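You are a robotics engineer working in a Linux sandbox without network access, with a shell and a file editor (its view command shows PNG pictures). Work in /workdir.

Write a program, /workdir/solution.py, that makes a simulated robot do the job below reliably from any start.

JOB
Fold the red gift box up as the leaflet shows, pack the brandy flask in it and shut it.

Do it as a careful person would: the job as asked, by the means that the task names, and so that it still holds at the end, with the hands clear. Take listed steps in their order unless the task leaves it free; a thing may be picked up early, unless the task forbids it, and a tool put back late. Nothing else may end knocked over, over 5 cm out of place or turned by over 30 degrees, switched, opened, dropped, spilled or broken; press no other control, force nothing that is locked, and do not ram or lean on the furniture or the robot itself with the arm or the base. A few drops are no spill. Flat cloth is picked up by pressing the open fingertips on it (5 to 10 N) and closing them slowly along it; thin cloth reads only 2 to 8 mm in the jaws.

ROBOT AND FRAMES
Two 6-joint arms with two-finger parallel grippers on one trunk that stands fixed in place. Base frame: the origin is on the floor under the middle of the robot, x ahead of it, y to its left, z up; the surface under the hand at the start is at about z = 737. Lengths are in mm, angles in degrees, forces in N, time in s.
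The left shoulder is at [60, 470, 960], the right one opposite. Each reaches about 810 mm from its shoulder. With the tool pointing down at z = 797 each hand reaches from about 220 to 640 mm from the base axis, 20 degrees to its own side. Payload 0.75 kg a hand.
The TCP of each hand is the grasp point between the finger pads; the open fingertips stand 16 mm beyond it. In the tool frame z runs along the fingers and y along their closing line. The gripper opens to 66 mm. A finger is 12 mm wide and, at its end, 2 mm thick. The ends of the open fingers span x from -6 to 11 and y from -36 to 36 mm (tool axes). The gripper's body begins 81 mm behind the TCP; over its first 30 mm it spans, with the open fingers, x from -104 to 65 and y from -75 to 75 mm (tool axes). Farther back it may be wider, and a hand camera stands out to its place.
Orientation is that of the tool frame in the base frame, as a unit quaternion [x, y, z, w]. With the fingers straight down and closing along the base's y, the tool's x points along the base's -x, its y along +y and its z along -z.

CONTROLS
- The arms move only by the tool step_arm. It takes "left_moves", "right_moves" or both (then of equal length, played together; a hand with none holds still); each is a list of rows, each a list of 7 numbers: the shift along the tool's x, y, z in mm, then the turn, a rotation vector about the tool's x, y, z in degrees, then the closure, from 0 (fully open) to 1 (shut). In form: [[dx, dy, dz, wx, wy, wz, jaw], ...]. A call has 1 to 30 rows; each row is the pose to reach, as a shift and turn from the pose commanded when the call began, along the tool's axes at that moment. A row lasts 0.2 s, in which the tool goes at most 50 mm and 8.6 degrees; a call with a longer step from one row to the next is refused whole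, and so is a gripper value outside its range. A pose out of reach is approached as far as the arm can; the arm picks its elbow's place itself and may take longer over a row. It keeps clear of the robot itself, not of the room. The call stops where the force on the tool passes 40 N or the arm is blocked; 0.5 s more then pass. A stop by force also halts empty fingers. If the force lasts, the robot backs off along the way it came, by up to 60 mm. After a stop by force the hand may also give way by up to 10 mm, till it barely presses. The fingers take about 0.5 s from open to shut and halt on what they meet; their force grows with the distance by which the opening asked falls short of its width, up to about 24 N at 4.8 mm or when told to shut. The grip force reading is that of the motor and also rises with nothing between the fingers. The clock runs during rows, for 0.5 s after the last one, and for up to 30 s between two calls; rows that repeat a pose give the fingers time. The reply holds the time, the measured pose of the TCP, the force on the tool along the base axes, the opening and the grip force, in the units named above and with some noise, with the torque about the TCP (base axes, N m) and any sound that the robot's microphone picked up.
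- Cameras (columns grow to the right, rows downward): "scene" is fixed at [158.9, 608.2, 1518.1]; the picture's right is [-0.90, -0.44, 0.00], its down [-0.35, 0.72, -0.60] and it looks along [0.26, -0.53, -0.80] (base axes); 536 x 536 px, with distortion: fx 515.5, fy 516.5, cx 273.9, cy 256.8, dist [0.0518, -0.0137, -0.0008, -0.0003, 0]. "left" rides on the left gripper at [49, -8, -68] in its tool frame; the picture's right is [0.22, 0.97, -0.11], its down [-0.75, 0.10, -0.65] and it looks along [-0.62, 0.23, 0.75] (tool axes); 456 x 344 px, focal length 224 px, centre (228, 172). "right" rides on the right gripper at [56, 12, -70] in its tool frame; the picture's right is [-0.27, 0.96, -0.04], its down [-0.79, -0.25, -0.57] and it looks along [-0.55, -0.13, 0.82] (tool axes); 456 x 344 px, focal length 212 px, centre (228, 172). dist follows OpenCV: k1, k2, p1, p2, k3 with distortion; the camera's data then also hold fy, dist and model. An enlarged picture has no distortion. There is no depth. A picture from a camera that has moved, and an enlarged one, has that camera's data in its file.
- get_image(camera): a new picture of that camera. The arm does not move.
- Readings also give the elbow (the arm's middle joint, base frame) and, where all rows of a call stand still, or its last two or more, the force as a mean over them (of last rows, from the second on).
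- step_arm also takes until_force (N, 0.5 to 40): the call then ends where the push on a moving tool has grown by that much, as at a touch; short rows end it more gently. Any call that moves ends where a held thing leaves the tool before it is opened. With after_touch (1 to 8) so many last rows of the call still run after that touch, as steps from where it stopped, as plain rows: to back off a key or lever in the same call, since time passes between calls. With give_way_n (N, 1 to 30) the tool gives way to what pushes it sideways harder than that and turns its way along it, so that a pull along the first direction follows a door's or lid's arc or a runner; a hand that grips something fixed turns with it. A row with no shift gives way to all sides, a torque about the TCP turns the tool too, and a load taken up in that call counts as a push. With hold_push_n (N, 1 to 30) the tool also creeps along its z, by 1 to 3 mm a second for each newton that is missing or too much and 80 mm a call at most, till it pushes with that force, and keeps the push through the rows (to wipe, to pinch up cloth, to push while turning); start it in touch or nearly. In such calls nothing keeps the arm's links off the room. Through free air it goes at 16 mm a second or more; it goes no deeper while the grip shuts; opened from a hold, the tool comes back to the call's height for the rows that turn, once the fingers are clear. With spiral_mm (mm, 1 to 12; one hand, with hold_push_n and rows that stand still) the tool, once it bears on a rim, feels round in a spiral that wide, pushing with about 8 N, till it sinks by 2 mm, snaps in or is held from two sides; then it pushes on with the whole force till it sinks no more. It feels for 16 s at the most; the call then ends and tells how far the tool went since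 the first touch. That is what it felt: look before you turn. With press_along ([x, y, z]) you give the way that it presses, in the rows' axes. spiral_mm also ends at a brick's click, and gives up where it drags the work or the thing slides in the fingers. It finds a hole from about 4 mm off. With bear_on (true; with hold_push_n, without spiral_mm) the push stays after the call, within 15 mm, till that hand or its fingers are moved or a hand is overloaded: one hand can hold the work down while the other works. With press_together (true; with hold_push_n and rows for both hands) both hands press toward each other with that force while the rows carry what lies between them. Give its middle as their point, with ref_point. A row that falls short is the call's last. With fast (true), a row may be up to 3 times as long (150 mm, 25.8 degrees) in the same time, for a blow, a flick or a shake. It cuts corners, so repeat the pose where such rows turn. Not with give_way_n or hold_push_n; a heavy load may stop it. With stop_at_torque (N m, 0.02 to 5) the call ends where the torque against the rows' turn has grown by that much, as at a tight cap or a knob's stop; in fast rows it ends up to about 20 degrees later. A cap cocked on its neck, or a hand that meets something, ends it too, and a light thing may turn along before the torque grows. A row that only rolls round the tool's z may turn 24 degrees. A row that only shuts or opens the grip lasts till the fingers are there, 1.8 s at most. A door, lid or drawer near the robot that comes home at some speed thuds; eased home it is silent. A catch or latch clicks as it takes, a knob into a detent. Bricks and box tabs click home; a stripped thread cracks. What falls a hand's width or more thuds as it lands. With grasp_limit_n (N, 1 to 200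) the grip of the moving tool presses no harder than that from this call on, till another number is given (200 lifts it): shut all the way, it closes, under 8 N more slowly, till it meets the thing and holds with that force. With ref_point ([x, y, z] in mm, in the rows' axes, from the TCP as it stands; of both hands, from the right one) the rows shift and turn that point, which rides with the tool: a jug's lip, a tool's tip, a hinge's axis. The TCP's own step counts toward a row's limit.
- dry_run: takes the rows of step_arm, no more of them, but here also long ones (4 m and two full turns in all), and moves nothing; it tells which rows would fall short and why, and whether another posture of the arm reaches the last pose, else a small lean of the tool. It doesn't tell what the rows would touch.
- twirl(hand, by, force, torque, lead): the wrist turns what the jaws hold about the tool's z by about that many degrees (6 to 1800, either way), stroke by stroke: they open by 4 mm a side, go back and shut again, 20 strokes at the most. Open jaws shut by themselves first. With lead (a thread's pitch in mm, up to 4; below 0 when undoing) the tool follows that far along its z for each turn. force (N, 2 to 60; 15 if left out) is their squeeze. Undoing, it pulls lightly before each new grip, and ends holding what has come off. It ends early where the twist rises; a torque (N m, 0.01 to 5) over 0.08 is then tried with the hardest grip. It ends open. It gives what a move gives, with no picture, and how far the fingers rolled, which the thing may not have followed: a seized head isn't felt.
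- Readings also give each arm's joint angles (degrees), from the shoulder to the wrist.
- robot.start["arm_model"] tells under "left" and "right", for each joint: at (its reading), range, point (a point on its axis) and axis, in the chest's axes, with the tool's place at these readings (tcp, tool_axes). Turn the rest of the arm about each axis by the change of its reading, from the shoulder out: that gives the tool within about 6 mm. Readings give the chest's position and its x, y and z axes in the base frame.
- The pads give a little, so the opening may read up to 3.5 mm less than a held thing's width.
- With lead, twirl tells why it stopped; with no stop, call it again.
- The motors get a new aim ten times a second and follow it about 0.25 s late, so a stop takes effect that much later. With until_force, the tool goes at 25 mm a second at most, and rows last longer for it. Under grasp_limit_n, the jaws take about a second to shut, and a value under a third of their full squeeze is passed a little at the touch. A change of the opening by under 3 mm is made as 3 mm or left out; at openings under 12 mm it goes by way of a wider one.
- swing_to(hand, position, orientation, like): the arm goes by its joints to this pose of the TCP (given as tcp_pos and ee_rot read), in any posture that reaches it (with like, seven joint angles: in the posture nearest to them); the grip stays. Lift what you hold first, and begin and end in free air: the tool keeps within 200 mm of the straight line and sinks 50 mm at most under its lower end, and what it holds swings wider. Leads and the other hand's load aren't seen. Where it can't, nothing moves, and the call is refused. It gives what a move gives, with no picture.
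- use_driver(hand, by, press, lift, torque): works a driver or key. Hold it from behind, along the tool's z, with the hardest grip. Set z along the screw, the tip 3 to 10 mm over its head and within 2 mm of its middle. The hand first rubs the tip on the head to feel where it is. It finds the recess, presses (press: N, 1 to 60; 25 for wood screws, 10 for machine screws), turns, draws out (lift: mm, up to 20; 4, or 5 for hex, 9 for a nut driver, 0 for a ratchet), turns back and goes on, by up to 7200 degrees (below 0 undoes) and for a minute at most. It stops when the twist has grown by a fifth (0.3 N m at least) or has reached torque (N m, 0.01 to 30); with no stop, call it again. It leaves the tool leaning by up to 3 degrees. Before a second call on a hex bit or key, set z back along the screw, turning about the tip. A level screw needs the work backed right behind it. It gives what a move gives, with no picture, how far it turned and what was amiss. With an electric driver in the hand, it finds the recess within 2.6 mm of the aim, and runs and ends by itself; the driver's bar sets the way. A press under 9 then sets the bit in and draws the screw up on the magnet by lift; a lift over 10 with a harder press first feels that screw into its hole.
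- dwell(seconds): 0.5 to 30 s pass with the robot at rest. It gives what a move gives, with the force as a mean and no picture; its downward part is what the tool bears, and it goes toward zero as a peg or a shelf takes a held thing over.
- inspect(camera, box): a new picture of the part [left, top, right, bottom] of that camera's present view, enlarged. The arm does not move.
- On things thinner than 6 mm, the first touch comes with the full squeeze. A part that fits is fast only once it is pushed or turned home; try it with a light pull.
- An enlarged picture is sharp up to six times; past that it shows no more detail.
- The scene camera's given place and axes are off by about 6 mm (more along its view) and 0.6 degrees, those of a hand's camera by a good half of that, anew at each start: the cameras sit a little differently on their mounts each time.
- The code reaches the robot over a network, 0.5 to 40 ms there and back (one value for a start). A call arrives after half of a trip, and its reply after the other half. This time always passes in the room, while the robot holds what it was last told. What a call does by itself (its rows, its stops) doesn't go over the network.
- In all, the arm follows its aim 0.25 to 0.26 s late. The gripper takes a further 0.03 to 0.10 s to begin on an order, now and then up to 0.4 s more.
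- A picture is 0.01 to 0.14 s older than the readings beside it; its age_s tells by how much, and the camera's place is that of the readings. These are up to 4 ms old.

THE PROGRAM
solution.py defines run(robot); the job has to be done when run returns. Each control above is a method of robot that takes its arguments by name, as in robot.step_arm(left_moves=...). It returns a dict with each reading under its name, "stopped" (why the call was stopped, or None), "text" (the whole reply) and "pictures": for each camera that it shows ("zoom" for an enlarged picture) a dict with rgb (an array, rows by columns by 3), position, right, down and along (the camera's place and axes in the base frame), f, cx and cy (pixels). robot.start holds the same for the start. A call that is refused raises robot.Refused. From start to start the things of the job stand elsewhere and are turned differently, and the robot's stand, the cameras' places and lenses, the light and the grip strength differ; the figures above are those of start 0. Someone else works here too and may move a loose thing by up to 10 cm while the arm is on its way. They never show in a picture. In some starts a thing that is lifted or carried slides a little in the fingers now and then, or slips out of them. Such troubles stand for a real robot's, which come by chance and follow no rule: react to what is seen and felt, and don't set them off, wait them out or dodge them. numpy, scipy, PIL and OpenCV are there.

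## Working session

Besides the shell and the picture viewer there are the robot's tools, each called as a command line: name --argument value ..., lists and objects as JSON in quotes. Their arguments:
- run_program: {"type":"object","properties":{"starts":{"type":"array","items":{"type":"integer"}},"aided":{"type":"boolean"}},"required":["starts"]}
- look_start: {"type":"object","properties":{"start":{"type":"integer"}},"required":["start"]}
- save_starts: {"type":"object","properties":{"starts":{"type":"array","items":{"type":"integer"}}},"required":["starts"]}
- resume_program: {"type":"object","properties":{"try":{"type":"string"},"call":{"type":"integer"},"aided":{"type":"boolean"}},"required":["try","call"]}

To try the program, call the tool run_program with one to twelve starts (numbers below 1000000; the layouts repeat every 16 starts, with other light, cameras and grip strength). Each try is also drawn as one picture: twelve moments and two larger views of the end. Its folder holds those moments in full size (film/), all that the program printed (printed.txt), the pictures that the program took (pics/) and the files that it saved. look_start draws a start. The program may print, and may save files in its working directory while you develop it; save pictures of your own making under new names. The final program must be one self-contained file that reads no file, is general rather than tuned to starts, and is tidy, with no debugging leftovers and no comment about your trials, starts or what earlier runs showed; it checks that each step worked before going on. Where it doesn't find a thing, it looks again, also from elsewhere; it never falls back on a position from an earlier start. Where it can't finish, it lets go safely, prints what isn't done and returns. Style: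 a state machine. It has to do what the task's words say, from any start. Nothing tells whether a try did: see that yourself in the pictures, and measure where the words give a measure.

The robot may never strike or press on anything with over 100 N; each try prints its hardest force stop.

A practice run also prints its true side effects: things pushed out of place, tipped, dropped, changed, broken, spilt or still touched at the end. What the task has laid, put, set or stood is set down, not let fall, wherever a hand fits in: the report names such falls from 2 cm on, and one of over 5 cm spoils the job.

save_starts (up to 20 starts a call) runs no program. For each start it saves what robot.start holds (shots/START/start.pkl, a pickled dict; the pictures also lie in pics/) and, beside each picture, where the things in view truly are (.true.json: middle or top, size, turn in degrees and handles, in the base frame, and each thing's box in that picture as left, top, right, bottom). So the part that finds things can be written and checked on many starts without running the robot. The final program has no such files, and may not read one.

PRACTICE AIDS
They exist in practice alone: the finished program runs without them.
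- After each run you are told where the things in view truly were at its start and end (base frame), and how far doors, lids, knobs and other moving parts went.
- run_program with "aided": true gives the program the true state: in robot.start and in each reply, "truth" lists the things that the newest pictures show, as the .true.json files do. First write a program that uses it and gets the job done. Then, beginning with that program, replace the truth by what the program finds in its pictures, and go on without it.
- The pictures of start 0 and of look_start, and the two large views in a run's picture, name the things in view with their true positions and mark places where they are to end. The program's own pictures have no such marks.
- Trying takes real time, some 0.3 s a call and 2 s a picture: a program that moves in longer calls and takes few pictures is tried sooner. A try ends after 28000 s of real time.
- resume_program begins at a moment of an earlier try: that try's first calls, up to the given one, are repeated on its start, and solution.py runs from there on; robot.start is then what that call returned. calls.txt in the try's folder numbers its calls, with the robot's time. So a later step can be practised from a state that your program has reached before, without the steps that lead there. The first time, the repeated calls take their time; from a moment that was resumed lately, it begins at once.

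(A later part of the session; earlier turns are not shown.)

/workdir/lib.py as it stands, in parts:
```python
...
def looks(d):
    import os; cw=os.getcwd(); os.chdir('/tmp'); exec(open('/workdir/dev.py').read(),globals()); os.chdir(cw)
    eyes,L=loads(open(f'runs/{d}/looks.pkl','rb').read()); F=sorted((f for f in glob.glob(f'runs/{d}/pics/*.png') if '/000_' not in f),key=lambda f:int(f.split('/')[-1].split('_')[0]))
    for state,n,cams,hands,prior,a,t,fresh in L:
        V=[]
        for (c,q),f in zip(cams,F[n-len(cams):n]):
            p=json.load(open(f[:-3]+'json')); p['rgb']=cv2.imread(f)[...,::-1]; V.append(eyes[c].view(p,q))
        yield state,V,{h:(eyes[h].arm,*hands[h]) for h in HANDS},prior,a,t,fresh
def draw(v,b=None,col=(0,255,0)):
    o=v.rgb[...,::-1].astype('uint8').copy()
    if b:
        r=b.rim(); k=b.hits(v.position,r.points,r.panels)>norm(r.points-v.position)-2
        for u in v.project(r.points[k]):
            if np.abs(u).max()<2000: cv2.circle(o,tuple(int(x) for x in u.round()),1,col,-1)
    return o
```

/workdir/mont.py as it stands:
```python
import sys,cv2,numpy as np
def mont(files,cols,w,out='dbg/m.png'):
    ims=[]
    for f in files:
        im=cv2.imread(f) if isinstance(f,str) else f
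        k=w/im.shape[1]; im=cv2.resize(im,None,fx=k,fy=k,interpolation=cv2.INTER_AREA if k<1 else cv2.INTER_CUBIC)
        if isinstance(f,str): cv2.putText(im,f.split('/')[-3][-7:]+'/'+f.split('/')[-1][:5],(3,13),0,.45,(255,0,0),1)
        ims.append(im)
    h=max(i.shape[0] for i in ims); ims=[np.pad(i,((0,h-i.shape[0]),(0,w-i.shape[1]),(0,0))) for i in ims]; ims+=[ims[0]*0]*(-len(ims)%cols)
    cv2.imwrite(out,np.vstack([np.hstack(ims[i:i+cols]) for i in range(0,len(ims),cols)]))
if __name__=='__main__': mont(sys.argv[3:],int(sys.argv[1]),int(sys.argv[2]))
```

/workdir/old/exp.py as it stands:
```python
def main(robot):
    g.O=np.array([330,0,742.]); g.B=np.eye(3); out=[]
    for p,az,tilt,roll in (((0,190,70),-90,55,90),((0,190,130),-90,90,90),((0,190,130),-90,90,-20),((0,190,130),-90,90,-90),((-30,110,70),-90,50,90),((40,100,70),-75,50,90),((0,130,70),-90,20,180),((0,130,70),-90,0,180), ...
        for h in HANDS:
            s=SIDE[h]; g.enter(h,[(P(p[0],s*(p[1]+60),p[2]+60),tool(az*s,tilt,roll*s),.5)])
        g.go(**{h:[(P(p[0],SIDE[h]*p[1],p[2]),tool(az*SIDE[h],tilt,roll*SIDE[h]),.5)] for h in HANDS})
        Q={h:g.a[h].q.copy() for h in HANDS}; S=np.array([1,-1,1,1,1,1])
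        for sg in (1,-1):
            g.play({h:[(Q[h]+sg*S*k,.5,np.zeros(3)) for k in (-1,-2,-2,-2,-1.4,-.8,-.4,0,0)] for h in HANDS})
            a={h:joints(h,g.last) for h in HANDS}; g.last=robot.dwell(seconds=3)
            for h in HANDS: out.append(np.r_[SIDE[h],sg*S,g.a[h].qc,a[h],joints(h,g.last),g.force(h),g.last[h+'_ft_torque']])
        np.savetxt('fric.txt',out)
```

```bash
cd /workdir && cat src/f_fold.py
```

```text
# ---------------------------------------------------------------- folding

GRIP_X = 25.          # where along the side flaps the hands take the blank
SET_TIME = 6.         # how long a crease is held so that it keeps its fold


def lower_finger(axes, gap):
    """From the lower fingertip to the point between the fingertips."""
    return axes[:, 1] * np.sign(axes[2, 1]) * gap / 2


def raised(way, height):
    return way._replace(tip=way.tip + UP * height)


def backed(way, distance):
    return way._replace(tip=way.tip - way.axes[:, 2] * distance)


def between(first, second, like):
    """The point, axes and gap that put the two fingertips at these places, with axes near the given ones."""
    across = (second - first) / norm(second - first) * np.sign((second - first) @ like[:, 1])
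    flat = np.cross(across, like[:, 2])
    flat /= norm(flat)
    return (first + second) / 2, np.column_stack([flat, across, np.cross(flat, across)]), min(norm(second - first), OPEN)


def from_side(tilt):
    """The tool pointing in from its own side, with one finger over the other."""
    return tool(-90, tilt, 90)


class Folder(Looker):
    """The hands' work on the card, told for the left hand and mirrored for the right one."""

    def go(self, hand, ways, step=10):
        self.rig.go(hand, [self.box.way(hand, *way) for way in ways], step)

    def go_both(self, ways, step=10):
        self.rig.move(step, **{hand: [self.box.way(hand, *way) for way in ways] for hand in HANDS})

    def ready(self, hand, axes, gap, point=(0, 230, 130)):
        self.rig.travel(**{hand: self.box.way(hand, point, axes, gap)})

    def withdraw(self, hand, *shifts, gap=None):
        """Stop pushing, then back away by each shift in turn."""
        aim = self.rig.aim(hand)
        tips = self.rig.now(hand).tip + np.cumsum([(0, 0, 0), *shifts], 0) @ self.box.side_axes(hand).T
        self.rig.go(hand, [Way(tip, aim.axes, aim.gap if gap is None else gap) for tip in tips], 15)

    def lower_tip(self, hand):
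        now = self.rig.now(hand)
        return self.box.local(hand, now.tip - lower_finger(now.axes, now.gap))

    def press_down(self, hand, spot):
        """Pin the flat blank with both fingertips."""
        self.rig.travel(**{hand: backed(raised(spot, 50), 70)})
        self.rig.go(hand, [raised(spot, 11)], 15)
        self.rig.go(hand, [spot, spot._replace(push=-20 * UP)], 4)

    def spatula(self, reach, height, tilt=55, inward=0., upward=0.):
        """The open hand with its lower fingertip `reach` beyond the crease of the flat inner wall."""
        l, _, h = self.box.halves
        axes = from_side(tilt)
        return [GRIP_X, l + h + 4 + reach, height] + lower_finger(axes, OPEN), axes, OPEN, (0, -inward, upward)

    def flap_grip(self, angle, gap=0., lift=0.):
        """The hand on the inner wall of a side flap that is bent up by the angle."""
        l, _, h = self.box.halves
        axes = from_side(90 - angle)
        point = [GRIP_X, l + (h + 4) * cos(angle / 5) + 16 * cos(angle),
                 CARD / 2 + (h + 4) * sin(angle / 5) + 16 * sin(angle) + lift]
        return point + lower_finger(axes, max(gap - CARD, 0)), axes, gap

    def rolled_grip(self, roll, height):
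        l, _, h = self.box.halves
        return (GRIP_X, l + h + 20, height), ry(roll) @ from_side(90), 0

    def scoop(self, hand):
        """Bend a side flap's end up by its edge until the lower finger slides under it."""
        edge = self.box.size[2]

        def arc(angle, along, across=0., radius=edge):
            return self.spatula(radius * cos(angle), 1 + radius * sin(angle), 55,
                                along * cos(angle) + across * sin(angle), across * cos(angle) - along * sin(angle))

        point, axes, gap, _ = self.spatula(edge + 10, 100)
        self.ready(hand, axes, gap, point)
        self.go(hand, [self.spatula(edge + 8, 12)], 12)
        self.rig.settle(hand)
        for bend in (32, 32, 40, 40, None):
            self.go(hand, [self.spatula(edge + 6, 1), self.spatula(edge + 6, 1, upward=-2),
                           self.spatula(edge, 1, inward=4, upward=-1), self.spatula(edge - 3, 1, inward=4)], 3)
            if self.lower_tip(hand)[1] < self.box.halves[0] + 2 * edge - 4:
                return
            if bend:
                self.go(hand, [arc(a, 8, min(2.5, a / 6)) for a in np.linspace(0, bend, 9)] + [arc(bend, 8, 2)] * 4, 4)
                self.go(hand, [arc(bend, 0), arc(bend, 0, 0, edge + 10), self.spatula(edge + 8, 8)], 6)
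        raise Trouble(f'the {hand} hand did not get under the side flap')

    def pinch_flap(self, hand):
        self.go(hand, [self.spatula(30, 3), self.spatula(18, 6, 52), self.flap_grip(42, OPEN)], 4)
        self.go(hand, [self.flap_grip(42, gap) for gap in (50, 35, 20, 8, 0, 0, 0)])

    def flap_release(self):
        edge = self.box.size[2]
        return ([self.flap_grip(42, gap) for gap in (12, 25, 40, 55, OPEN)]
                + [self.spatula(25, 5, 48), self.spatula(edge + 15, 5, 48), self.spatula(edge + 25, 80, 48)])

    def slide_blank(self, hand, places):
        self.rig.go(hand, [place.way(hand, *self.flap_grip(42, lift=6)) for place in places], 12)
        self.box = places[-1]
        self.go(hand, [self.flap_grip(42)] + self.flap_release())

    def roll_blank(self, place):
        """With a side flap in each hand, roll the blank so that the table folds its walls; then lay it at the place."""
        def roll(*stages):
            self.go_both([self.rolled_grip(*stage) for stage in stages], 12)

        self.go_both([self.flap_grip(42 * (1 - t), lift=100 * t) for t in np.linspace(.1, 1, 10)], 12)
        roll((0, 100), (-20, 100), (-45, 100), (-60, 88), (-70, 82), (-80, 76))
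        self.rig.wait(SET_TIME)
        roll((-75, 110), (-45, 110), (0, 100), (30, 118), (60, 118), (90, 118), (120, 118), (150, 100), (180, 92))
        self.rig.wait(SET_TIME + 2)
        roll((150, 100), (120, 118), (60, 118), (0, 100))
        self.box = place
        self.go_both([self.flap_grip(42 * (1 - t), lift=100 * t) for t in np.linspace(1, 0, 11)], 12)
        self.go_both(self.flap_release())

    def wall_grip(self, angle, gap=0., lift=0., press=0.):
        """The hand astride the front wall, which stands at the angle."""
        l, w, h = self.box.halves
        lean = ry(angle - 90)
        return [-w, l - 54, CARD / 2 + lift] + lean @ [0, 0, h - 30], lean @ tool(-90, 30, 180), gap, (0, 0, -press)

    def take_front_wall(self, hand):
        angle = np.clip(self.box.angles['front'], 85, 90)
        point, axes, _, _ = self.wall_grip(angle)
        point = point + [-.5 * self.box.size[2] * sin(angle - self.box.angles['front']), 0, 0]
        self.ready(hand, axes, OPEN, point + [0, 130, 130])
        self.go(hand, [(point + [0, 30, 70], axes, OPEN), (point + [-8, 0, 35], axes, OPEN), (point, axes, OPEN)], 15)
        self.rig.grip(hand, 55, 45, 35, 25, 15, 0, 0)
        self.go(hand, [self.wall_grip(angle)], 5)

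    def leave_front_wall(self, hand, gap):
        self.withdraw(hand)
        self.rig.grip(hand, 12, 20, gap, gap)
        self.withdraw(hand, (0, gap / 2, 50), (-25, 100, 70))

    def wipe_ear(self, hand, end):
        """Fold the front (end -1) or back (end 1) ear far in, so that it springs back to a right angle."""
        l, w, _ = self.box.halves
        axes = tool(-97 if end < 0 else -73, 50, 90)

        def at(angle, push=0., out=0., up=0.):
            point = [end * (w - 32 * sin(angle) + 7 * cos(angle)), l - 3.1 + 32 * cos(angle) + 3 * sin(angle) + out, 16 + up]
            return point, axes, 0, (-end * push * cos(angle), -push * sin(angle), 0)

        self.ready(hand, axes, 0)
        self.go(hand, [at(-22, 0, 50, 40), at(-22)], 15)
        self.go(hand, [at(a, 1.2) for a in np.linspace(-10, 145 if end < 0 else 160, 17)], 6)
        self.rig.wait(SET_TIME)
        self.go(hand, [at(a) for a in range(150, 59, -15)] + [at(60, 0, 70, 70)], 8)

    def on_lid(self, lid, point):
        """A point given as (behind the lid, Y, from the lid's hinge), with the lid at that angle."""
        _, w, h = self.box.halves
        return [w, 0, h + CARD / 2] + ry(-lid) @ point

    def on_tuck(self, lid, tuck, point):
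        return self.on_lid(lid, [0, 0, self.box.size[1] - 2.7] + ry(-tuck) @ point)

    def tuck_grip(self, lid, tuck, gap=0., push=0., out=0.):
        axes = ry(-lid - tuck) @ tool(-90, 65, 0)
        point = self.on_tuck(lid, tuck, [0, self.box.halves[0] - 34, 22])
        return point - out * axes[:, 2], axes, gap, ry(-lid) @ [push, 0, 0]

    def take_tuck(self, hand, gap):
        angles = self.box.angles.get('lid', 0), self.box.angles.get('tuck', 0)
        point, axes, _, _ = self.tuck_grip(*angles, out=100)
        self.ready(hand, axes, gap, point)
        self.go(hand, [self.tuck_grip(*angles, gap)])
        self.rig.grip(hand, 30, 15, 0, 0)

    def leave_tuck(self, hand, lid, tuck):
        self.go(hand, [self.tuck_grip(lid, tuck)], 6)
        self.rig.grip(hand, 12, 16, 16)
        self.go(hand, [self.tuck_grip(lid, tuck, 16, out=100)])

    def fold_tuck(self, hand):
        """Take the tuck by its corner, bend the lid back out of the flask's way and roll the tuck over."""
        self.take_tuck(hand, 45)
        self.go(hand, [self.tuck_grip(-a, 1.2 * a, push=3.5) for a in range(10, 61, 10)]
                + [self.tuck_grip(-60, a, push=4) for a in (90, 107, 124)], 6)
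        self.rig.wait(SET_TIME)
        self.go(hand, [self.tuck_grip(-60, 100, push=2), self.tuck_grip(-50, 80, push=1)], 6)
        self.leave_tuck(hand, -35, 72)

    def twist_wing(self, hand):
        """Pinch a wing and turn it round its crease, which puts no load on the lid's hinge."""
        l, lid = self.box.halves[0], self.box.angles['lid']

        def at(angle, gap=0., out=0.):
            axes = ry(-lid) @ rz(angle) @ tool(-90, 56, 180)
            return self.on_lid(lid, [0, l - 10.8, 52] + rz(angle) @ [0, 19, 0]) - out * axes[:, 2], axes, gap

        point, axes, gap = at(0, 40, 100)
        self.ready(hand, axes, gap, point)
        self.go(hand, [at(0, 40)])
        self.rig.grip(hand, 30, 15, 0, 0)
        self.go(hand, [at(a) for a in np.linspace(0, 104, 14)])
        self.rig.wait(SET_TIME)
        self.go(hand, [at(a) for a in (90, 75, 58)])
        self.rig.grip(hand, 12, 16, 16)
        self.go(hand, [at(58, 16, 60), at(30, 16, 60), at(0, 16, 60)])

    def guide_wings(self):
        """Press both wings in and tip the lid forward until they are between the side walls.

        The left hand's spare finger pushes the lid from behind; the right one's bears on the tuck and holds the box down.
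        """
        l, w, h = self.box.halves

        def ways(lid, out, inward):
            behind, above = ry(-lid) @ tool(-120, 70, 0), ry(-lid) @ tool(-90, 56, 90) @ ry(.3 * lid)
            fork = self.on_lid(lid, [-9, l - 19 + out, 1.4 * w - lid / 8])
            prong = self.on_lid(lid, [7 - .6 * h, l - 27, 2 * w - 21 + lid / 20]) - 1.2 * out * above[:, 2]
            return {'left': self.box.way('left', fork, behind, 28, ry(-lid) @ [-.4 * inward, -inward, 0]),
                    'right': self.box.way('right', prong, above, 50, ry(-lid) @ [0, -inward, -inward])}

        def planted(lid):
            lower = np.r_[self.on_lid(62, [-21, l - 8, 1.4 * w - 7])[:2], h + 6]
            upper = self.on_lid(lid, [3, l - 25, 1.4 * w - 7])
            return self.box.way('left', *between(lower, upper, ry(-60) @ tool(-120, 70, 0)), (0, 0, -7))

        def go(step, *stages):
            self.rig.move(step, **{hand: [ways(*stage)[hand] for stage in stages] for hand in HANDS})

        start = self.box.angles['lid']
        self.rig.travel(**ways(start, 85, 0))
        go(10, (start, 35, 0))
        self.rig.settle(*HANDS)
        go(3, (start, 20, 0), (start + 3, 10, 1), (start + 14, 0, 2))
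        for a in (-5, 12, 28, 42, 54):
            self.rig.settle(*HANDS)
            go(3, (a - 7, 0, 2), (a, 0, 2))
        self.rig.move(3, left=[planted(64), planted(70), planted(77)],
                      right=[ways(56, out, 0)['right'] for out in (8, 24, 45)])
        self.withdraw('right', (0, 40, 30))
        self.rig.settle('left')
        self.rig.wait(SET_TIME)
        self.withdraw('left', (10, 8, 20), (5, 70, 50))

    def back_up(self, hand):
        """Stand the closed fingers behind the middle of the back wall, so that the box cannot slide away."""
        l, w, _ = self.box.halves
        axes = tool(-115, 49, 90)
        spot = np.array([w + 1, 30, 2])
        self.ready(hand, axes, 0, spot + [28, l + 50, 70])
        self.go(hand, [(spot + [18, 10, 14], axes, 0)], 15)
        self.rig.settle(hand)
        self.go(hand, [(spot + [8, 0, 5], axes, 0), (spot + [0, 0, 3], axes, 0), (spot, axes, 0, (0, 0, -9))], 3)

    def lid_fork(self, front, rear, push=(0, 0, 0), y=40, lean=32):
        """The hand over the lid, given by its two fingertips."""
        across = rear - front
        axes = ry(-atan2(across[2], across[0])) @ tool(-90, lean, 180)
        return (front + rear) / 2 + [0, y, 0] - 6 * axes[:, 0], axes, norm(across), push

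    def shut_lid(self, hand):
        """Slide the fork over the fold between lid and tuck, and carry it down until the tuck is behind the front wall."""
        length, radius = self.box.size[1] - 2.7, self.box.size[2] - 19

        def astride(lid, along=0., down=0., out=0., depth=radius):
            tips = (self.on_tuck(lid, 116, [1.5, 0, depth]), self.on_lid(lid, [2.5, 0, length - radius]))
            return self.lid_fork(*(tips + ry(-lid) @ [out / 10, 0, out]), ry(-lid) @ [-down, 0, -along], -25)

        def pressing(lid, push):
            rear = self.on_lid(lid, [2.5, 0, length - radius])
            return self.lid_fork(rear + [-50, 0, 4], rear, (0, 0, -push), -25)

        start = self.box.angles['lid']
        self.ready(hand, tool(-90, 22, 180), 30, (-40, 120, 170))
        self.go(hand, [astride(start, out=60)], 15)
        self.rig.settle(hand)
        self.go(hand, [astride(start, out=24), astride(start, 3, out=16), astride(start, 4.5)], 3)
        for lid in (58, 64, 70, 76):
            self.rig.settle(hand)
            self.go(hand, [astride(lid - 5, 4, 2.2), astride(lid, 4, 2.2)], 5)
        self.go(hand, [astride(76, 0, 2.2), astride(78, 0, 2.2, depth=6)], 2)
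        self.go(hand, [pressing(80, 3)], 3)
        self.go(hand, [pressing(90, 5), pressing(90, 9)], 3)
        self.rig.wait(SET_TIME)
        self.withdraw(hand, (-5, 10, 40), (0, 120, 60))

    def fork(self, inner, outer, push=(0, 0), x=-10):
        """The hand over a side wall, given by its two fingertips as (beyond the wall, height)."""
        l = self.box.halves[0]
        inner, outer = np.array(inner, float), np.array(outer, float)
        across, middle = outer - inner, (outer + inner) / 2
        tilt = atan2(-across[1], across[0])
        axes = ry(-20 + .45 * tilt) @ tool(-90, tilt, 90)
        return (x, l + middle[0], middle[1]), axes, norm(across), (0, *push)

    def raise_side(self, hand):
        """Stand the side flap up, then fold it like a knee so that the crease at the wall's top keeps a deep set."""
        l, _, h = self.box.halves

        def at(y, z, push=(0, 0), gap=OPEN):
            axes = tool(-90 + min(10, z / 3), 55, 90)
            return [-18, l + y, z] + lower_finger(axes, gap), axes, gap, (0, *push)

        def arc(angle):
            return at(32 * cos(angle) + 1.5 * sin(angle), 2 + 32 * sin(angle), (-3 * sin(angle), 3 * cos(angle)))

        def edge(y, z, push):
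            return at(y * h - 17, z * h - 2, push, 40)

        point, axes, gap, _ = at(2 * h + 20, 90)
        self.ready(hand, axes, gap, point)
        self.go(hand, [at(2 * h + 14, 10)], 15)
        self.go(hand, [at(2 * h + 10, 2, (0, -1)), at(h + 20, 2), at(34, 2, (-1, 0))]
                + [arc(a) for a in (15, 30, 45, 60)], 5)
        self.go(hand, [at(18, h + 5, (-2, 0)), at(0, h + 28, (-2, 0)), at(-30, h + 22, (-2, -1)), at(-h, h + 14, (-1, -2)),
                       edge(-1.04, 1.3, (-1, -2)), edge(-.45, 1.38, (0, -2.5)), edge(0, 1.33, (.5, -3)),
                       edge(.33, 1, (1, -4)), edge(.27, .78, (1.5, -5))], 5)
        self.rig.wait(SET_TIME)
        self.go(hand, [edge(.2, 1.3, (0, 0)), at(0, 2 * h), at(h + 45, 2 * h - 10), at(h + 45, 10), at(h + 20, 3), at(34, 3)], 8)
        self.go(hand, [arc(a) for a in (15, 30, 45, 60)] + [at(10, h - 12, (-2.5, .5)), at(3, h - 10, (-2.5, 0))], 5)

    def roll_side(self, hand):
        """Roll the inner wall over the ears, the outer finger keeping the outer wall upright."""
        h = self.box.size[2]
        self.go(hand, [self.fork((-49, h + 30), (3, h - 10), (-2.5, 0)), self.fork((-35, h + 12), (3, h - 10), (-2, 0))], 5)
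        self.go(hand, [self.fork((-33, h + 2), (5, h - 14), (0, -2)), self.fork((-33, h - 15), (5, h - 25), (1, -3)),
                       self.fork((-30, h - 32), (5, h - 34), (1, -3))], 5)

    def latch_side(self, hand):
        """Knead the double wall until its tab drops into the slot."""
        h = self.box.size[2]

        def clamp(sway=0., press=0.):
            return self.fork((sway - 3.01, h - 34), (sway - 3, h - 34), (0, -press))

        self.rig.grip(hand, 30, 24, 18, *[12] * 10, 0, 0, 0)
        self.go(hand, [clamp(0, 3)], 3)
        for _ in range(2):
            self.rig.grip(hand, 12, 12, 16, 16, 20, 20, 26, 26, 0, 0, 0, 0)
            self.go(hand, [clamp(sway, 20) for sway in (8, -8, 8, -8, 0)] + [clamp()], 5)
        self.rig.grip(hand, 12, 12, 16, 16, 20, 20, 30, 30)
        self.withdraw(hand, (-15, 0, 50), (-10, 30, 30))

    def press_home(self, hand):
        l, _, h = self.box.halves
        axes = ry(-8) @ tool(-90, 3, 0)
        self.ready(hand, axes, 40, (-20, l + 70, h + 90))
        self.go(hand, [((-8, l - 6, h + 15), axes, 40)], 15)
        self.rig.settle(hand)
        self.go(hand, [((-8, l - 6, h + 5), axes, 40), ((-8, l - 6, h + 5), axes, 40, (0, 0, -24))], 4)
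        self.withdraw(hand, (0, 0, 25), (-10, 70, 60))
```

```bash
cd /workdir && cat src/g_plan.py src/h_job.py
```

```text
# ---------------------------------------------------------------- planning

GYRATION = 115.       # the lever with which the table's friction resists a turn of the flat blank
Grip = namedtuple('Grip', 'hand flip tilt along')


def flask_way(flask, grip, gap):
    return Way(flask.origin + rz(flask.yaw) @ [grip.along, 0, 11], tool(flask.yaw + grip.flip, grip.tilt, 180), gap)


def flask_points(flask):
    return flask.origin + (BLOCK_GRID[1::3, [1, 0, 2]] * [63, 27, 0]) @ rz(flask.yaw).T


def gap_between(points, others):
    return cdist(points[:, :2], others[:, :2]).min()


def bearing(hand, point):
    return atan2(*(point - shoulder(hand))[1::-1])


class Planner(Folder):
    """Chooses places and grips that are within reach and clear of everything."""

    def ease(self, hand, *ways):
        return self.rig.arms[hand].ease(*ways)

    def on_table(self, points):
        """How far the outermost of the points is inside the table's edge."""
        cells = np.int32(np.round((points[:, :2] - [TABLE_X[0, 0], TABLE_Y[0, 0]]) / CELL))
        return self.table[tuple(np.clip(cells, 0, np.array(self.table.shape) - 1).T)].min()

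    def off_leaflet(self, points):
        """How far the nearest of the points is from the leaflet's foot and all that is behind it."""
        x, y, _ = ((points - self.leaflet.origin) @ rz(self.leaflet.yaw)).T
        return np.maximum(-x - 8, np.abs(y) - LEAFLET_WIDTH / 2).min()

    def work_place(self, flat):
        """Where the blank is best rolled, or the box best worked on: midway between the arms, as far as there is room."""
        l, w, h = self.box.halves
        front = np.array([[-h - 20, 60, 0], [-h - 20, -60, 0]] if flat else [[-w, l, 0], [-w, -l, 0]])

        def cost(place):
            rear = Box(place.origin, 0, place.size).rim().points if flat else place.origin + [[w + 110, l + 40, 0]]
            return (norm(place.origin[:2] - ([335, 0] if flat else [302 + w, 15])) + 3 * max(0, 10 - self.on_table(place.origin + front))
                    + 5 * max(0, 22 - self.off_leaflet(rear)))

        return min((self.box.moved(x, y, 0) for x in range(285, 385, 5) for y in range(-30, 31, 15)), key=cost)

    def pin_spot(self, blank, hand):
        """Where the hand can best pin the blank, and how easy that is."""
        spots = [blank.way(hand, (GRIP_X, y, 7), tool(heading, 45, 0), 60 - y / 5)
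                 for y in (0, 70, 130) for heading in (-90, -60, -120, -150)]
        eases = [min(self.ease(hand, spot, backed(raised(spot, 50), 70)), 18) for spot in spots]
        return spots[np.argmax(eases)], max(eases)

    def scoop_ease(self, blank, hand):
        edge = blank.size[2]
        ways = (self.spatula(edge + 10, 100), self.spatula(edge + 8, 1), self.flap_grip(42))
        ease = min(self.ease(hand, *(blank.way(hand, *way) for way in ways)),
                   self.on_table(blank.way(hand, *ways[1]).tip[None]))
        return min(ease, self.pin_spot(blank, OTHER[hand])[1]) if ease > 0 else ease

    def slide_route(self, hand):
        """The places through which the hand can best slide the blank to where it is rolled."""
        start, goal = (np.r_[place.origin[:2], place.yaw] for place in (self.box, self.work_place(True)))
        routes = []
        for detour in product((0, -25, -50), (0, -40, 40), (0, -12, 12)):
            middle = (start + goal) / 2 + detour
            places = [self.box.moved(*place) for place in (*np.linspace(start, middle, 5)[1:], *np.linspace(middle, goal, 5)[1:])]
            ease = self.ease(hand, *(place.way(hand, *self.flap_grip(42, lift=6)) for place in places))
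            crowding = sum(max(0, 20 - self.off_leaflet(place.rim().points)) for place in places)
            routes.append((min(ease, 12) - crowding / 3 - norm(detour) / 100, places))
        return max(routes, key=lambda route: route[0])[1]

    def nudge_route(self):
        """A hand and the way on which it pushes the blank's edge, so that a side flap comes within easy reach."""
        rim, routes = self.box.rim(), []
        middle, crowded = rim.points.mean(0), min(self.off_leaflet(rim.points), 10)
        for point, outward in zip(rim.points[::5], rim.outward[::5]):
            if gap_between((point + 30 * outward)[None], rim.points) < 27 or on_blank(
                    self.box.size, *self.box.local('left', point + 30 * outward)[:2]):
                continue
            hand = min(HANDS, key=lambda hand: norm(point - shoulder(hand)))
            axes = tool(bearing(hand, point), np.clip((norm(point - shoulder(hand)) - 480) / 3, 0, 45), 180)
            lever = point - middle
            spin = np.degrees(np.cross(outward, lever)[2] / (GYRATION ** 2 + lever @ lever))
            place, tip = self.box, point - UP
            ways, room = [Way(tip + 16 * outward, axes, 0), Way(tip + 4 * outward, axes, 0, -2 * UP)], 20
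            for distance in range(25, 151, 25):
                tip = tip - 25 * rz(spin * distance) @ outward
                turned = rz(spin * distance)
                place = place.moved(*(tip + turned @ (self.box.origin - point))[:2], self.box.yaw + spin * distance)
                ways.append(Way(tip + turned @ outward * 4, axes, 0, -2 * UP))
                room = min(room, self.off_leaflet(place.rim().points) - crowded + 15, self.on_table(place.origin[None]) - 50,
                           self.on_table(np.array([ways[0].tip, tip])), self.ease(hand, ways[0], ways[-1]) + 5)
                if room < 10:
                    break
                gain = min(room, max(self.scoop_ease(place, scooper) for scooper in HANDS))
                routes.append((gain - norm([*(place.origin[:2] - [340, 0]), 4 * place.yaw]) / 30, hand, list(ways)))
        if not routes:
            raise Trouble('the flat box lies out of reach')
        return max(routes, key=lambda route: route[0])[1:]

    def grip_ease(self, flask, grip):
        way = flask_way(flask, grip, OPEN)
        return min(self.ease(grip.hand, backed(way, 90), way), self.off_leaflet(hand_points(*way[:3])),
                   hand_distance(*way[:3], self.box.rim().points) + 10)

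    def packing_grip(self, flask):
        return max((Grip('right', flip, 20, -15) for flip in (0, 180)), key=lambda grip: self.grip_ease(flask, grip))

    def flask_room(self, flask):
        """How far the flask lies from where the hands and the blank go."""
        x, y, _ = (flask_points(flask) - self.rolling.origin).T
        room = np.minimum(np.maximum(x - 125, np.abs(y) - 345), np.maximum(x - 290, np.abs(y) - 180)).min()
        return min(room, gap_between(flask_points(flask), self.box.rim().points) - 40)

    def parking_move(self):
        """A grip and a place that bring the flask out of the way, or at least toward the right hand."""
        z, rim = self.box.origin[2], self.box.rim().points
        spots = [np.array([x, y, z]) for x in range(300, 600, 20) for y in range(-460, 0, 30)]
        places = [Place(spot, bearing('right', spot) + yaw) for spot in spots for yaw in range(-90, 90, 30)]
        merits = []
        for place in places:
            points = flask_points(place)
            if min(self.on_table(points), self.off_leaflet(points), gap_between(points, rim)) > 25:
                ease = self.grip_ease(place, self.packing_grip(place))
                merits.append((min(ease, 15) + min(self.flask_room(place), 20) / 2, place))
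        grips = [Grip(*grip) for grip in product(HANDS, (0, 180), (0, 20, 40, 54), (-15, -40))]
        grip = max(grips, key=lambda grip: min(self.grip_ease(self.flask, grip), 12) + 10 * (grip.hand == 'right')
                   - grip.tilt / 20 + grip.along / 8)
        start = flask_way(self.flask, grip, 54)
        for _, place in sorted(merits, key=lambda merit: -merit[0]):
            for goal in (place, Place(place.origin, place.yaw + 180)):
                ways = [blend(start, flask_way(goal, grip, 54), t) for t in np.linspace(0, 1, 7)]
                if self.ease(grip.hand, *ways, backed(ways[-1], 90)) >= min(self.ease(grip.hand, start) - 2, 5):
                    return grip, goal
        raise Trouble('there is no place to put the flask aside')


# ---------------------------------------------------------------- the job

class Job(Planner):
    """The states of the job.  Each does its step, checks it and returns the name of the next state."""

    def __init__(self, robot):
        super().__init__(robot)
        self.holder = self.rolling = None

    def require(self, crease, low, high):
        if not low <= self.box.angles[crease] <= high:
            raise Trouble(f'the {crease} crease stands at {self.box.angles[crease]:.0f} degrees')

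    def hold(self, hand, press=10):
        """Have this hand, or none, hold the box down by its front wall."""
        if self.holder not in (hand, None):
            self.leave_front_wall(self.holder, 20 if self.box.angles.get('right inner', 0) > 60 else 40)
            self.rest(self.holder)
            self.holder = None
        if hand is None:
            return
        if self.holder is None:
            self.look(hand)
            self.take_front_wall(hand)
            if self.rig.gap(hand) > 9:
                raise Trouble('the front wall is not flat between the fingers')
            self.holder = hand
        self.go(hand, [self.wall_grip(91, press=3), self.wall_grip(91, press=press)])
        self.box.angles['front'] = 90

    def pick_flask(self, grip):
        """Come down on the flask, following it should it have been moved; tell whether it is in the hand."""
        hand = grip.hand
        self.rig.travel(**{hand: raised(backed(flask_way(self.flask, grip, OPEN), 60), 70)})
        for _ in range(3):
            aimed = self.flask
            self.rig.go(hand, [raised(backed(flask_way(aimed, grip, OPEN), 12), 20)], 15)
            self.rig.settle(hand)
            self.look_at_flask(hand)
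            if self.flask is None or self.grip_ease(self.flask, grip) < min(self.grip_ease(aimed, grip) - 4, 0):
                break
            if norm(self.flask.origin - aimed.origin) < 8 and abs(wrap(self.flask.yaw - aimed.yaw)) < 8:
                way = flask_way(self.flask, grip, OPEN)
                self.rig.go(hand, [raised(way, 20), way], 6)
                self.rig.grip(hand, 50, 40, 0, 0)
                if 47 < self.rig.gap(hand) < 58 and self.rig.now(hand).tip[2] < way.tip[2] + 6:
                    self.rig.arms[hand].loaded = True
                    return True
                self.rig.grip(hand, OPEN, OPEN, OPEN)
        self.rig.go(hand, [raised(backed(self.rig.aim(hand), 50), 60)], 15)
        self.rest(hand)
        return False

    def carry_flask(self, hand, ways):
        self.rig.go(hand, [way._replace(push=2 * UP) for way in ways], 12)
        if self.rig.gap(hand) < 40:
            raise Trouble('the flask slipped out of the fingers')

    def set_flask_down(self, hand, way, gap):
        self.rig.go(hand, [raised(way, 6)._replace(push=2 * UP), way._replace(push=-UP)], 6)
        self.rig.arms[hand].loaded = False
        self.rig.grip(hand, gap, gap, gap)

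    def seek_flask(self):
        self.flask = self.flask or find_flask(self.look_round(), self.box.origin[2])
        if self.flask is None:
            raise Trouble('the flask was not found')

    def move_flask_aside(self):
        grip, place = self.parking_move()
        if self.pick_flask(grip):
            goal = flask_way(place, grip, 0)
            self.flask = None
            self.carry_flask(grip.hand, [raised(self.rig.aim(grip.hand), 18), raised(goal, 18)])
            self.set_flask_down(grip.hand, goal, OPEN)
            self.flask = place
            self.rig.go(grip.hand, [raised(backed(flask_way(place, grip, OPEN), 40), 80)], 15)
            self.rest(grip.hand)

    def take_flap(self, hand):
        """Pin the blank with the other hand, see that it has stayed, and pinch its side flap."""
        other, before = OTHER[hand], self.box
        self.press_down(other, self.pin_spot(self.box, other)[0])
        self.look(hand)
        if norm(self.box.origin - before.origin) > 15 or abs(self.box.yaw - before.yaw) > 8:
            raise Trouble('the flat box has been moved')
        self.scoop(hand)
        self.pinch_flap(hand)
        self.withdraw(other)
        self.rig.go(other, [backed(raised(self.rig.aim(other), 50), 70)], 15)

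    # ------------------------------------------------------------ states

    def find_things(self):
        self.survey()
        self.rolling = self.work_place(True)
        return 'clear the table'

    def clear_table(self):
        self.seek_flask()
        if self.flask_room(self.flask) > 0 and self.grip_ease(self.flask, self.packing_grip(self.flask)) > 5:
            return 'fetch the blank'
        self.move_flask_aside()
        return 'clear the table'

    def fetch_blank(self):
        hand = max(HANDS, key=lambda hand: self.scoop_ease(self.box, hand))
        if self.scoop_ease(self.box, hand) < 12:
            hand, ways = self.nudge_route()
            self.rig.travel(**{hand: raised(ways[0], 90)})
            self.rig.go(hand, [raised(ways[0], 12)], 15)
            self.rig.go(hand, ways, 6)
            self.rig.go(hand, [raised(blend(ways[-1], ways[-2], .4), 4), raised(ways[-2], 90)._replace(push=0 * UP)])
            self.look(hand)
            self.rest(hand)
            return 'fetch the blank'
        self.take_flap(hand)
        self.rest(OTHER[hand])
        self.slide_blank(hand, self.slide_route(hand))
        self.look(hand, **{hand + '_inner': 10, hand + '_outer': 5})
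        return 'raise the long walls'

    def raise_long_walls(self):
        if norm(self.box.origin - self.rolling.origin) > 25 or abs(self.box.yaw) > 7:
            return 'fetch the blank'
        first = min(HANDS, key=lambda hand: self.box.angles.get(hand + ' inner', 0))
        self.take_flap(first)
        self.scoop(OTHER[first])
        self.pinch_flap(OTHER[first])
        self.box = self.box.moved(*self.rolling.origin[:2], 0)
        self.roll_blank(self.work_place(False))
        self.rest('left')
        self.look('right', front=48, back=75, lid=5, left_inner=10, right_inner=10)
        self.require('front', 30, 100)
        self.require('back', 60, 100)
        return 'fold the left ears'

    def fold_ears(self, hand):
        self.hold(OTHER[hand])
        self.look(hand)
        for end, ear in ((-1, hand + ' front ear'), (1, hand + ' back ear')):
            if self.box.angles.get(ear, 0) < 70:
                self.wipe_ear(hand, end)
                self.look(hand, **{ear: 88})
                self.require(ear, 70, 115)
        return 'fold the right ears' if hand == 'left' else 'fold the right side'

    def fold_side(self, hand):
        self.hold(OTHER[hand])
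        self.look(hand)
        self.rig.heard = ''
        self.raise_side(hand)
        self.roll_side(hand)
        self.latch_side(hand)
        self.look(hand, **{f'{hand} {crease}': 90 for crease in ('outer', 'top', 'inner', 'front ear', 'back ear')}, back=88)
        self.press_home(hand)
        if 'click' not in self.rig.heard:
            raise Trouble(f'the {hand} side wall did not click home')
        return 'fold the left side' if hand == 'right' else 'fold the tuck'

    def crease_tuck(self):
        self.hold('right', 15)
        self.look('left')
        self.fold_tuck('left')
        self.look('left', lid=-33, tuck=72)
        self.require('tuck', 55, 100)
        return 'fold the left wing'

    def crease_wing(self, hand):
        self.hold(OTHER[hand], 15)
        self.look(hand)
        self.twist_wing(hand)
        self.look(hand, **{hand + ' wing': 58})
        self.require(hand + ' wing', 40, 90)
        return 'fold the right wing' if hand == 'left' else 'pack the flask'

    def pack_flask(self):
        self.hold(None)
        self.seek_flask()
        self.rest('right')
        self.look('left')
        self.rest('left')
        grip = self.packing_grip(self.flask)
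        if not self.pick_flask(grip):
            return 'pack the flask'
        h = self.box.size[2]

        def over(x, y, z, gap=0):
            return self.box.way('right', (x, y, 14 + z), tool(-90, 20, 180), gap)

        self.flask = None
        self.carry_flask('right', [raised(self.rig.aim('right'), 18), over(-25, 240, 18), over(-25, 200, h + 20),
                                   over(-25, 0, h + 20), over(-8, 0, h + 5)])
        self.rig.settle('right')
        self.set_flask_down('right', over(1, 0, 0), 58)
        self.rig.go('right', [over(-8, 0, h + 10, 58), over(-40, 30, 100, 58), over(-40, 200, 130, 58)])
        return 'guide the wings in'

    def tuck_wings(self):
        self.look('right')
        self.guide_wings()
        self.look('right', lid=48, left_wing=86, right_wing=86)
        self.require('lid', 36, 95)
        return 'shut the lid'

    def shut_box(self):
        self.back_up('right')
        self.look('left')
        self.shut_lid('left')
        self.withdraw('right', (15, 15, 20), (10, 150, 80))
        self.rest('right')
        self.look('left', lid=90, tuck=88)
        self.require('lid', 84, 96)
        self.rest('left')
        return None


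STATES = {'find the things': Job.find_things,
          'clear the table': Job.clear_table,
          'fetch the blank': Job.fetch_blank,
          'raise the long walls': Job.raise_long_walls,
          'fold the left ears': lambda job: job.fold_ears('left'),
          'fold the right ears': lambda job: job.fold_ears('right'),
          'fold the right side': lambda job: job.fold_side('right'),
          'fold the left side': lambda job: job.fold_side('left'),
          'fold the tuck': Job.crease_tuck,
          'fold the left wing': lambda job: job.crease_wing('left'),
          'fold the right wing': lambda job: job.crease_wing('right'),
          'pack the flask': Job.pack_flask,
          'guide the wings in': Job.tuck_wings,
          'shut the lid': Job.shut_box}
```

```bash
cd /workdir && cat mk.py dev.py lib.py; ls
```

```text
"""python mk.py -> final build;  python mk.py dev [truth] [stop=STATE] [RUN_startN:CALL]"""
import sys,glob,base64
s=''.join(open(f).read() for f in sorted(glob.glob('src/*.py'))); A=sys.argv[1:]
if A:
    r=None; stop='-'
    for a in A:
        if a.startswith('stop='): stop=a[5:]
        elif ':' in a: d,n=a.split(':'); r=base64.b64encode(open(f'runs/{d}/mark_{n}.pkl','rb').read()).decode()
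    s+=open('dev.py').read()+open('exp.py').read()+f'RESUME={r!r}\nSTOP={stop!r}\nUSE_TRUTH={"truth" in A}\n'
open('solution.py','w').write(s.rstrip()+'\n')


# ---- development hooks
import pickle, base64, traceback, sys, copy, zlib, io
np.set_printoptions(precision=0,suppress=True,linewidth=200)
LOG=open('log.txt','w'); FULL=open('full.txt','w')
def log(*a): print(*a,file=LOG,flush=True); print(*a,file=FULL,flush=True)
TRUTH={'front wall':'front','back wall':'back','lid':'lid','tuck flap':'tuck'}
for _h in HANDS: TRUTH.update({f'{_h} {a}':f'{_h} {b}' for a,b in (('front ear','front ear'),('back ear','back ear'),('lid wing','wing'),('outer wall','outer'),('wall top','top'),('inner wall','inner'))})
ab=lambda n:''.join(w[0] for w in n.split()) if ' ' in n else n
class _U(pickle.Unpickler):
    def persistent_load(s,n): return globals()[n]
class _P(pickle.Pickler):
    def persistent_id(s,o): return o.__name__ if isinstance(o,type) and o.__name__ in('Box','Arm','Eye','View','Place','Way','Grip','Rig') else None
def dumps(o): f=io.BytesIO(); _P(f).dump(o); return zlib.compress(f.getvalue())
def loads(b): return _U(io.BytesIO(zlib.decompress(b))).load()
class Counting:
    def __init__(s,r,n=0): s.r=r; s.n=n; s.start=r.start; s.Refused=r.Refused; s.pics=0
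    def __getattr__(s,k):
        def f(**a):
            s.n+=1; rep=getattr(s.r,k)(**a); s.pics+=k in('get_image','inspect')
            ex=[l[:170] for l in rep['text'].split('\n') if l and not l.startswith(('left_','right_','chest','time','left joints','right joints'))]
            if ex and k not in('get_image','inspect'): log('  TEXT',s.n,ex)
            return rep
        return f
class Dev(Job):
    shots=[]; looks=[]; gauge=None; known={}
    def hook(s):
        call=s.rig.call
        def logged(name,**a):
            r=call(name,**a); T,A=s.truth(); s.known={**s.known,**A,**{k:T[k] for k in('','brandy flask') if k in T}}
            if name in('step_arm','dwell') and a.get('seconds',9)>.5:
                f=sys._getframe(1)
                while isinstance(f.f_locals.get('self'),Rig) or f.f_code.co_name in('go','go_both','roll'): f=f.f_back
                if f.f_code.co_name not in('tour','rest','face'): print(s.rig.robot.n,f'{f.f_code.co_name}+{f.f_lineno-f.f_code.co_firstlineno}',s.status(),file=FULL,flush=True)
            return r
        s.rig.call=logged
    def truth(s):
        T={t['name'].replace('red gift box','').strip():t for t in s.rig.reading.get('truth',[])}
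        return T,{TRUTH[n]:t['now'] for n,t in T.items() if n in TRUTH}
    def true_place(s,t,yaw=90):
        o,c,d=s.gauge; return (*(o+rz(d)@(t['centre']-c))[:2],float(wrap(t['yaw']+yaw+d)))
    def status(s):
        T,A=s.truth(); b=T.get(''); old=s.__dict__.setdefault('shown',{}); new={n:a for n,a in A.items() if abs(a-old.get(n,0))>2.5}; old.update(new)
        d=f"{np.array(s.true_place(b))-[*s.box.origin[:2],s.box.yaw]} t{b['tilt']}" if b and s.gauge else ''
        return ' '.join([*(f"{ab(n)}={a:.0f}" for n,a in sorted(new.items())),' '.join(d.replace('.','').split()),
            *[h[0]+" "+",".join(f"{v:.0f}" for v in (s.rig.now(h).tip-s.rig.aim(h).tip)@s.box.side_axes(h))+f" g{s.rig.gap(h):.0f}" for h in HANDS if False],
            *[h[0]+" "+",".join(f"{v:.0f}" for v in s.box.local(h,s.rig.now(h).tip))+f" g{s.rig.gap(h):.0f}" for h in HANDS if s.box and s.box.local(h,s.rig.now(h).tip)[2]<215]])
    def survey(s):
        super().survey(); b=s.known.get('')
        if b: s.gauge=(s.box.origin.copy(),np.array(b['centre']),s.box.yaw-b['yaw']-90)
        log('box',s.box.origin,round(s.box.yaw),s.box.size,'flask',s.flask and (s.flask.origin[:2],s.flask.yaw),'leaf',s.leaflet.origin[:2],s.leaflet.yaw,'edge',5*np.argmax(s.table[:,130]>0))
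        for e in s.eyes.values(): e.first.rgb=np.zeros((4,4,3),'float32')
    def measure(s,views,*a):
        t=s.box.moved(*s.true_place(s.known[''])) if s.gauge else None
        if t: t.angles.update({k:v for k,v in s.known.items() if k in TRUTH.values() and (k in s.truth()[1] or abs(v-t.angles.get(k,0))<25)})
        s.looks.append((s.state,s.rig.robot.pics,[(n,v.joints) for v in views for n,e in s.eyes.items() if e is v.eye],{h:(s.rig.joints(h),s.rig.gap(h)) for h in HANDS},copy.deepcopy(s.box),a,t,list(s.truth()[1])))
        open('looks.pkl','wb').write(dumps((s.eyes,s.looks)))
        b=t if USE_TRUTH else super().measure(views,*a)
        if t: print('   look err',np.r_[b.origin[:2]-t.origin[:2],b.yaw-t.yaw],*[f'{ab(n)}:{b.angles.get(n,0):.0f}/{v:.0f}' for n,v in t.angles.items() if abs(v-b.angles.get(n,0))>4],file=FULL,flush=True)
        else: print('   look',b.origin[:2],round(b.yaw),*[f'{ab(n)}={v:.0f}' for n,v in b.angles.items() if abs(v-s.box.angles.get(n,0))>3 or n in a[0]],file=FULL,flush=True)
        return b
    def snap(s,tag):
        v=s.picture('scene',s.box.origin+[0,0,50]+BLOCK_GRID*[110,150,50]); im=cv2.resize(v.rgb[...,::-1],(320,320),interpolation=cv2.INTER_AREA); o=(255*(im/255)**.8).astype('uint8').copy()
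        cv2.putText(o,tag,(4,16),0,.5,(255,0,0),2); s.shots.append(o)
        S=s.shots+[o*0]*(-len(s.shots)%5); cv2.imwrite('sheet.png',np.vstack([np.hstack(S[i:i+5]) for i in range(0,len(S),5)]))
    def mark(s):
        d={k:v for k,v in s.__dict__.items() if k!='rig'}
        open(f'mark_{s.rig.robot.n}.pkl','wb').write(dumps((s.rig.robot.n,d,s.rig.arms))); log(f'#{s.rig.robot.n}',s.state)
def run(robot):
    j=Dev(Counting(robot)); j.hook(); j.state=next(iter(STATES))
    if RESUME: j.rig.robot.n,d,j.rig.arms=loads(base64.b64decode(RESUME)); j.__dict__.update(d)
    try:
        for _ in range(40):
            j.mark()
            if j.state in(None,STOP): break
            state=j.state; j.advance()
            if j.box: j.snap(state)
    except Exception: log([l.strip().split(', in ')[-1] for l in traceback.format_exc().split(chr(10)) if ", in " in l][1:],traceback.format_exc().split(chr(10))[-2]); j.snap('error')
if not hasattr(Job,'advance'): Dev.advance=lambda j:setattr(j,'state',STATES[j.state](j))
import json,pickle,glob,time,sys
for f in sorted(glob.glob('/workdir/src/*.py')): exec(open(f).read())
from mont import mont
np.set_printoptions(precision=1,suppress=True,linewidth=200)
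def truth(s):
    D={}
    for c in ('scene','left','right'):
        T=json.load(open(f'shots/{s}/pics/000_{c}.true.json')); T=T if isinstance(T,list) else T['things']
        for t in T: D[t['name']]=t
    return D
def load(d):
    start,rec,T=pickle.load(open(d+'/rec.pkl','rb')); eyes={c:Eye(c,start,Arm(c) if c in HANDS else None) for c in (*HANDS,'scene')}
    return eyes,[eyes[c].view(p,q) for c,p,q,*_ in rec],T
LAY=[(340,188,739,-1,191,107,52,429,-128,159),(386,-28,744,-14,188,98,45,417,-240,-163),(344,239,746,19,177,111,54,519,-239,-21),(276,203,743,15,176,107,53,449,6,12),(289,98,745,-9,194,111,48,391,-246,98),(345,131,749,36,179,101,46,611,-40,-65),(430,172,734,22,188,100,46,504,-69,79),(256,6,746,-39,185,95,48,244,-251,-52),(257,127,740,9,187,106,52,360,-132,-105),(356,178,739,-44,178,111,52,286,-142,-27),(320,106,735,42,178,106,47,334,-264,29),(348,141,746,-4,193,93,48,360,-122,92),(405,159,737,25,179,105,53,466,-223,-19),(325,136,743,-16,183,101,52,273,-199,48),(366,102,748,1,188,106,54,475,-140,167),(325,116,741,4,190,98,45,440,-109,-63)]
class FakeRobot: start=pickle.load(open('/workdir/shots/1/start.pkl','rb'))
def looks(d):
    import os; cw=os.getcwd(); os.chdir('/tmp'); exec(open('/workdir/dev.py').read(),globals()); os.chdir(cw)
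    eyes,L=loads(open(f'runs/{d}/looks.pkl','rb').read()); F=sorted((f for f in glob.glob(f'runs/{d}/pics/*.png') if '/000_' not in f),key=lambda f:int(f.split('/')[-1].split('_')[0]))
    for state,n,cams,hands,prior,a,t,fresh in L:
        V=[]
        for (c,q),f in zip(cams,F[n-len(cams):n]):
            p=json.load(open(f[:-3]+'json')); p['rgb']=cv2.imread(f)[...,::-1]; V.append(eyes[c].view(p,q))
        yield state,V,{h:(eyes[h].arm,*hands[h]) for h in HANDS},prior,a,t,fresh
def draw(v,b=None,col=(0,255,0)):
    o=v.rgb[...,::-1].astype('uint8').copy()
    if b:
        r=b.rim(); k=b.hits(v.position,r.points,r.panels)>norm(r.points-v.position)-2
        for u in v.project(r.points[k]):
            if np.abs(u).max()<2000: cv2.circle(o,tuple(int(x) for x in u.round()),1,col,-1)
    return o
data.txt
dbg
design.py
dev.py
exp.py
fake.py
fake_extra.py
fric.txt
kin.py
lib.py
log.txt
mk.py
model.py
mont.py
old
pics
runs
sheet.png
shots
show.sh
solution.py
src
start0
t10.py
t11.py
t12.py
t13.py
t3.py
t4.py
t9.py
vis0.py
```

```bash
cd /workdir && cat mont.py && cat > t14.py <<'EOF'
from lib import *
L=list(looks('067_start1'))
for i,(state,V,hands,prior,a,t,fresh) in enumerate(L):
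    print(i,state,[v.rgb.shape[:2] for v in V],np.r_[t.origin[:2]-prior.origin[:2],t.yaw-prior.yaw],{k:round(v-prior.angles.get(k,0)) for k,v in t.angles.items() if abs(v-prior.angles.get(k,0))>4})
EOF
python t14.py
```

```text
import sys,cv2,numpy as np
def mont(files,cols,w,out='dbg/m.png'):
    ims=[]
    for f in files:
        im=cv2.imread(f) if isinstance(f,str) else f
        k=w/im.shape[1]; im=cv2.resize(im,None,fx=k,fy=k,interpolation=cv2.INTER_AREA if k<1 else cv2.INTER_CUBIC)
        if isinstance(f,str): cv2.putText(im,f.split('/')[-3][-7:]+'/'+f.split('/')[-1][:5],(3,13),0,.45,(255,0,0),1)
        ims.append(im)
    h=max(i.shape[0] for i in ims); ims=[np.pad(i,((0,h-i.shape[0]),(0,w-i.shape[1]),(0,0))) for i in ims]; ims+=[ims[0]*0]*(-len(ims)%cols)
    cv2.imwrite(out,np.vstack([np.hstack(ims[i:i+cols]) for i in range(0,len(ims),cols)]))
if __name__=='__main__': mont(sys.argv[3:],int(sys.argv[1]),int(sys.argv[2]))
0 fetch the blank [(344, 456), (536, 536), (344, 456)] [ 1.  1. -0.] {}
1 fetch the blank [(344, 456), (536, 536), (344, 456)] [  1. -10.   0.] {}
2 raise the long walls [(344, 456), (536, 536), (344, 456)] [ 1. -1.  0.] {}
3 raise the long walls [(344, 456), (536, 536), (344, 456)] [ 1. -3.  0.] {'lid': -4, 'front': -8}
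4 fold the left ears [(344, 456), (536, 536), (344, 456)] [0. 0. 0.] {'front': 50}
5 fold the left ears [(344, 456), (536, 536), (344, 456)] [ 5.  1. -1.] {'left front ear': 88, 'front': -12}
6 fold the left ears [(344, 456), (536, 536), (344, 456)] [ 0. -2. -1.] {'left back ear': 89}
7 fold the left ears [(344, 456), (536, 536), (344, 456)] [-6. -2.  2.] {'front': 10, 'left back ear': 7}
8 fold the right ears [(344, 456), (536, 536), (344, 456)] [8. 1. 1.] {}
9 fold the right ears [(344, 456), (536, 536), (344, 456)] [-1. -3.  0.] {'right front ear': 87}
10 fold the right ears [(344, 456), (536, 536), (344, 456)] [0. 0. 0.] {'right back ear': 89}
11 fold the right ears [(344, 456), (536, 536), (344, 456)] [0. 0. 0.] {}
12 fold the right side [(344, 456), (536, 536), (344, 456)] [ 2. -2.  0.] {'right inner': 83, 'right top': 89, 'right outer': 89, 'back': 13}
13 fold the right side [(344, 456), (536, 536), (344, 456)] [-3. -3.  0.] {'right inner': 8, 'right top': -9}
14 fold the left side [(344, 456), (536, 536), (344, 456)] [0. 0. 0.] {'right inner': -9, 'right top': 9}
15 fold the left side [(344, 456), (536, 536), (344, 456)] [-1. -0.  0.] {'left inner': 83, 'left top': 89, 'left outer': 88, 'left back ear': -5}
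16 fold the left side [(344, 456), (536, 536), (344, 456)] [ 2. -1.  0.] {}
17 fold the tuck [(344, 456), (536, 536), (344, 456)] [-1. -2.  0.] {'left inner': -5, 'lid': -32, 'left top': 5, 'tuck': 71}
18 fold the tuck [(344, 456), (536, 536), (344, 456)] [0. 0. 0.] {}
19 fold the left wing [(344, 456), (536, 536), (344, 456)] [-2. -3.  1.] {'left wing': 58}
20 fold the left wing [(344, 456), (536, 536), (344, 456)] [ 1. -1. -1.] {}
21 fold the right wing [(344, 456), (536, 536), (344, 456)] [2. 2. 0.] {}
22 fold the right wing [(344, 456), (536, 536), (344, 456)] [-1. -2.  0.] {'right wing': 57}
23 fold the right wing [(344, 456), (536, 536), (344, 456)] [1. 0. 0.] {}
24 pack the flask [(344, 456), (536, 536), (344, 456)] [2. 0. 0.] {}
25 guide the wings in [(344, 456), (536, 536), (344, 456)] [-2. -0.  0.] {'right wing': 28, 'lid': 79, 'left wing': 28}
26 guide the wings in [(344, 456), (536, 536), (344, 456)] [-37. -10.  20.] {'right inner': -4, 'right top': 4, 'right wing': -27, 'lid': -37, 'left wing': -22}
```

```bash
cd /workdir && cat > t14.py <<'EOF'
from lib import *
L=list(looks('067_start1'))
ims=[]
for i in (3,6,12,19):
    state,V,hands,prior,a,t,fresh=L[i]; print(a)
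    ims+= [draw(V[0]),draw(V[1])[60:470]]
mont(ims,4,480)
EOF
python t14.py
```

```text
({'front': 48, 'back': 75, 'lid': 5, 'left_inner': 10, 'right_inner': 10},)
({'left front ear': 88},)
({},)
({},)
```

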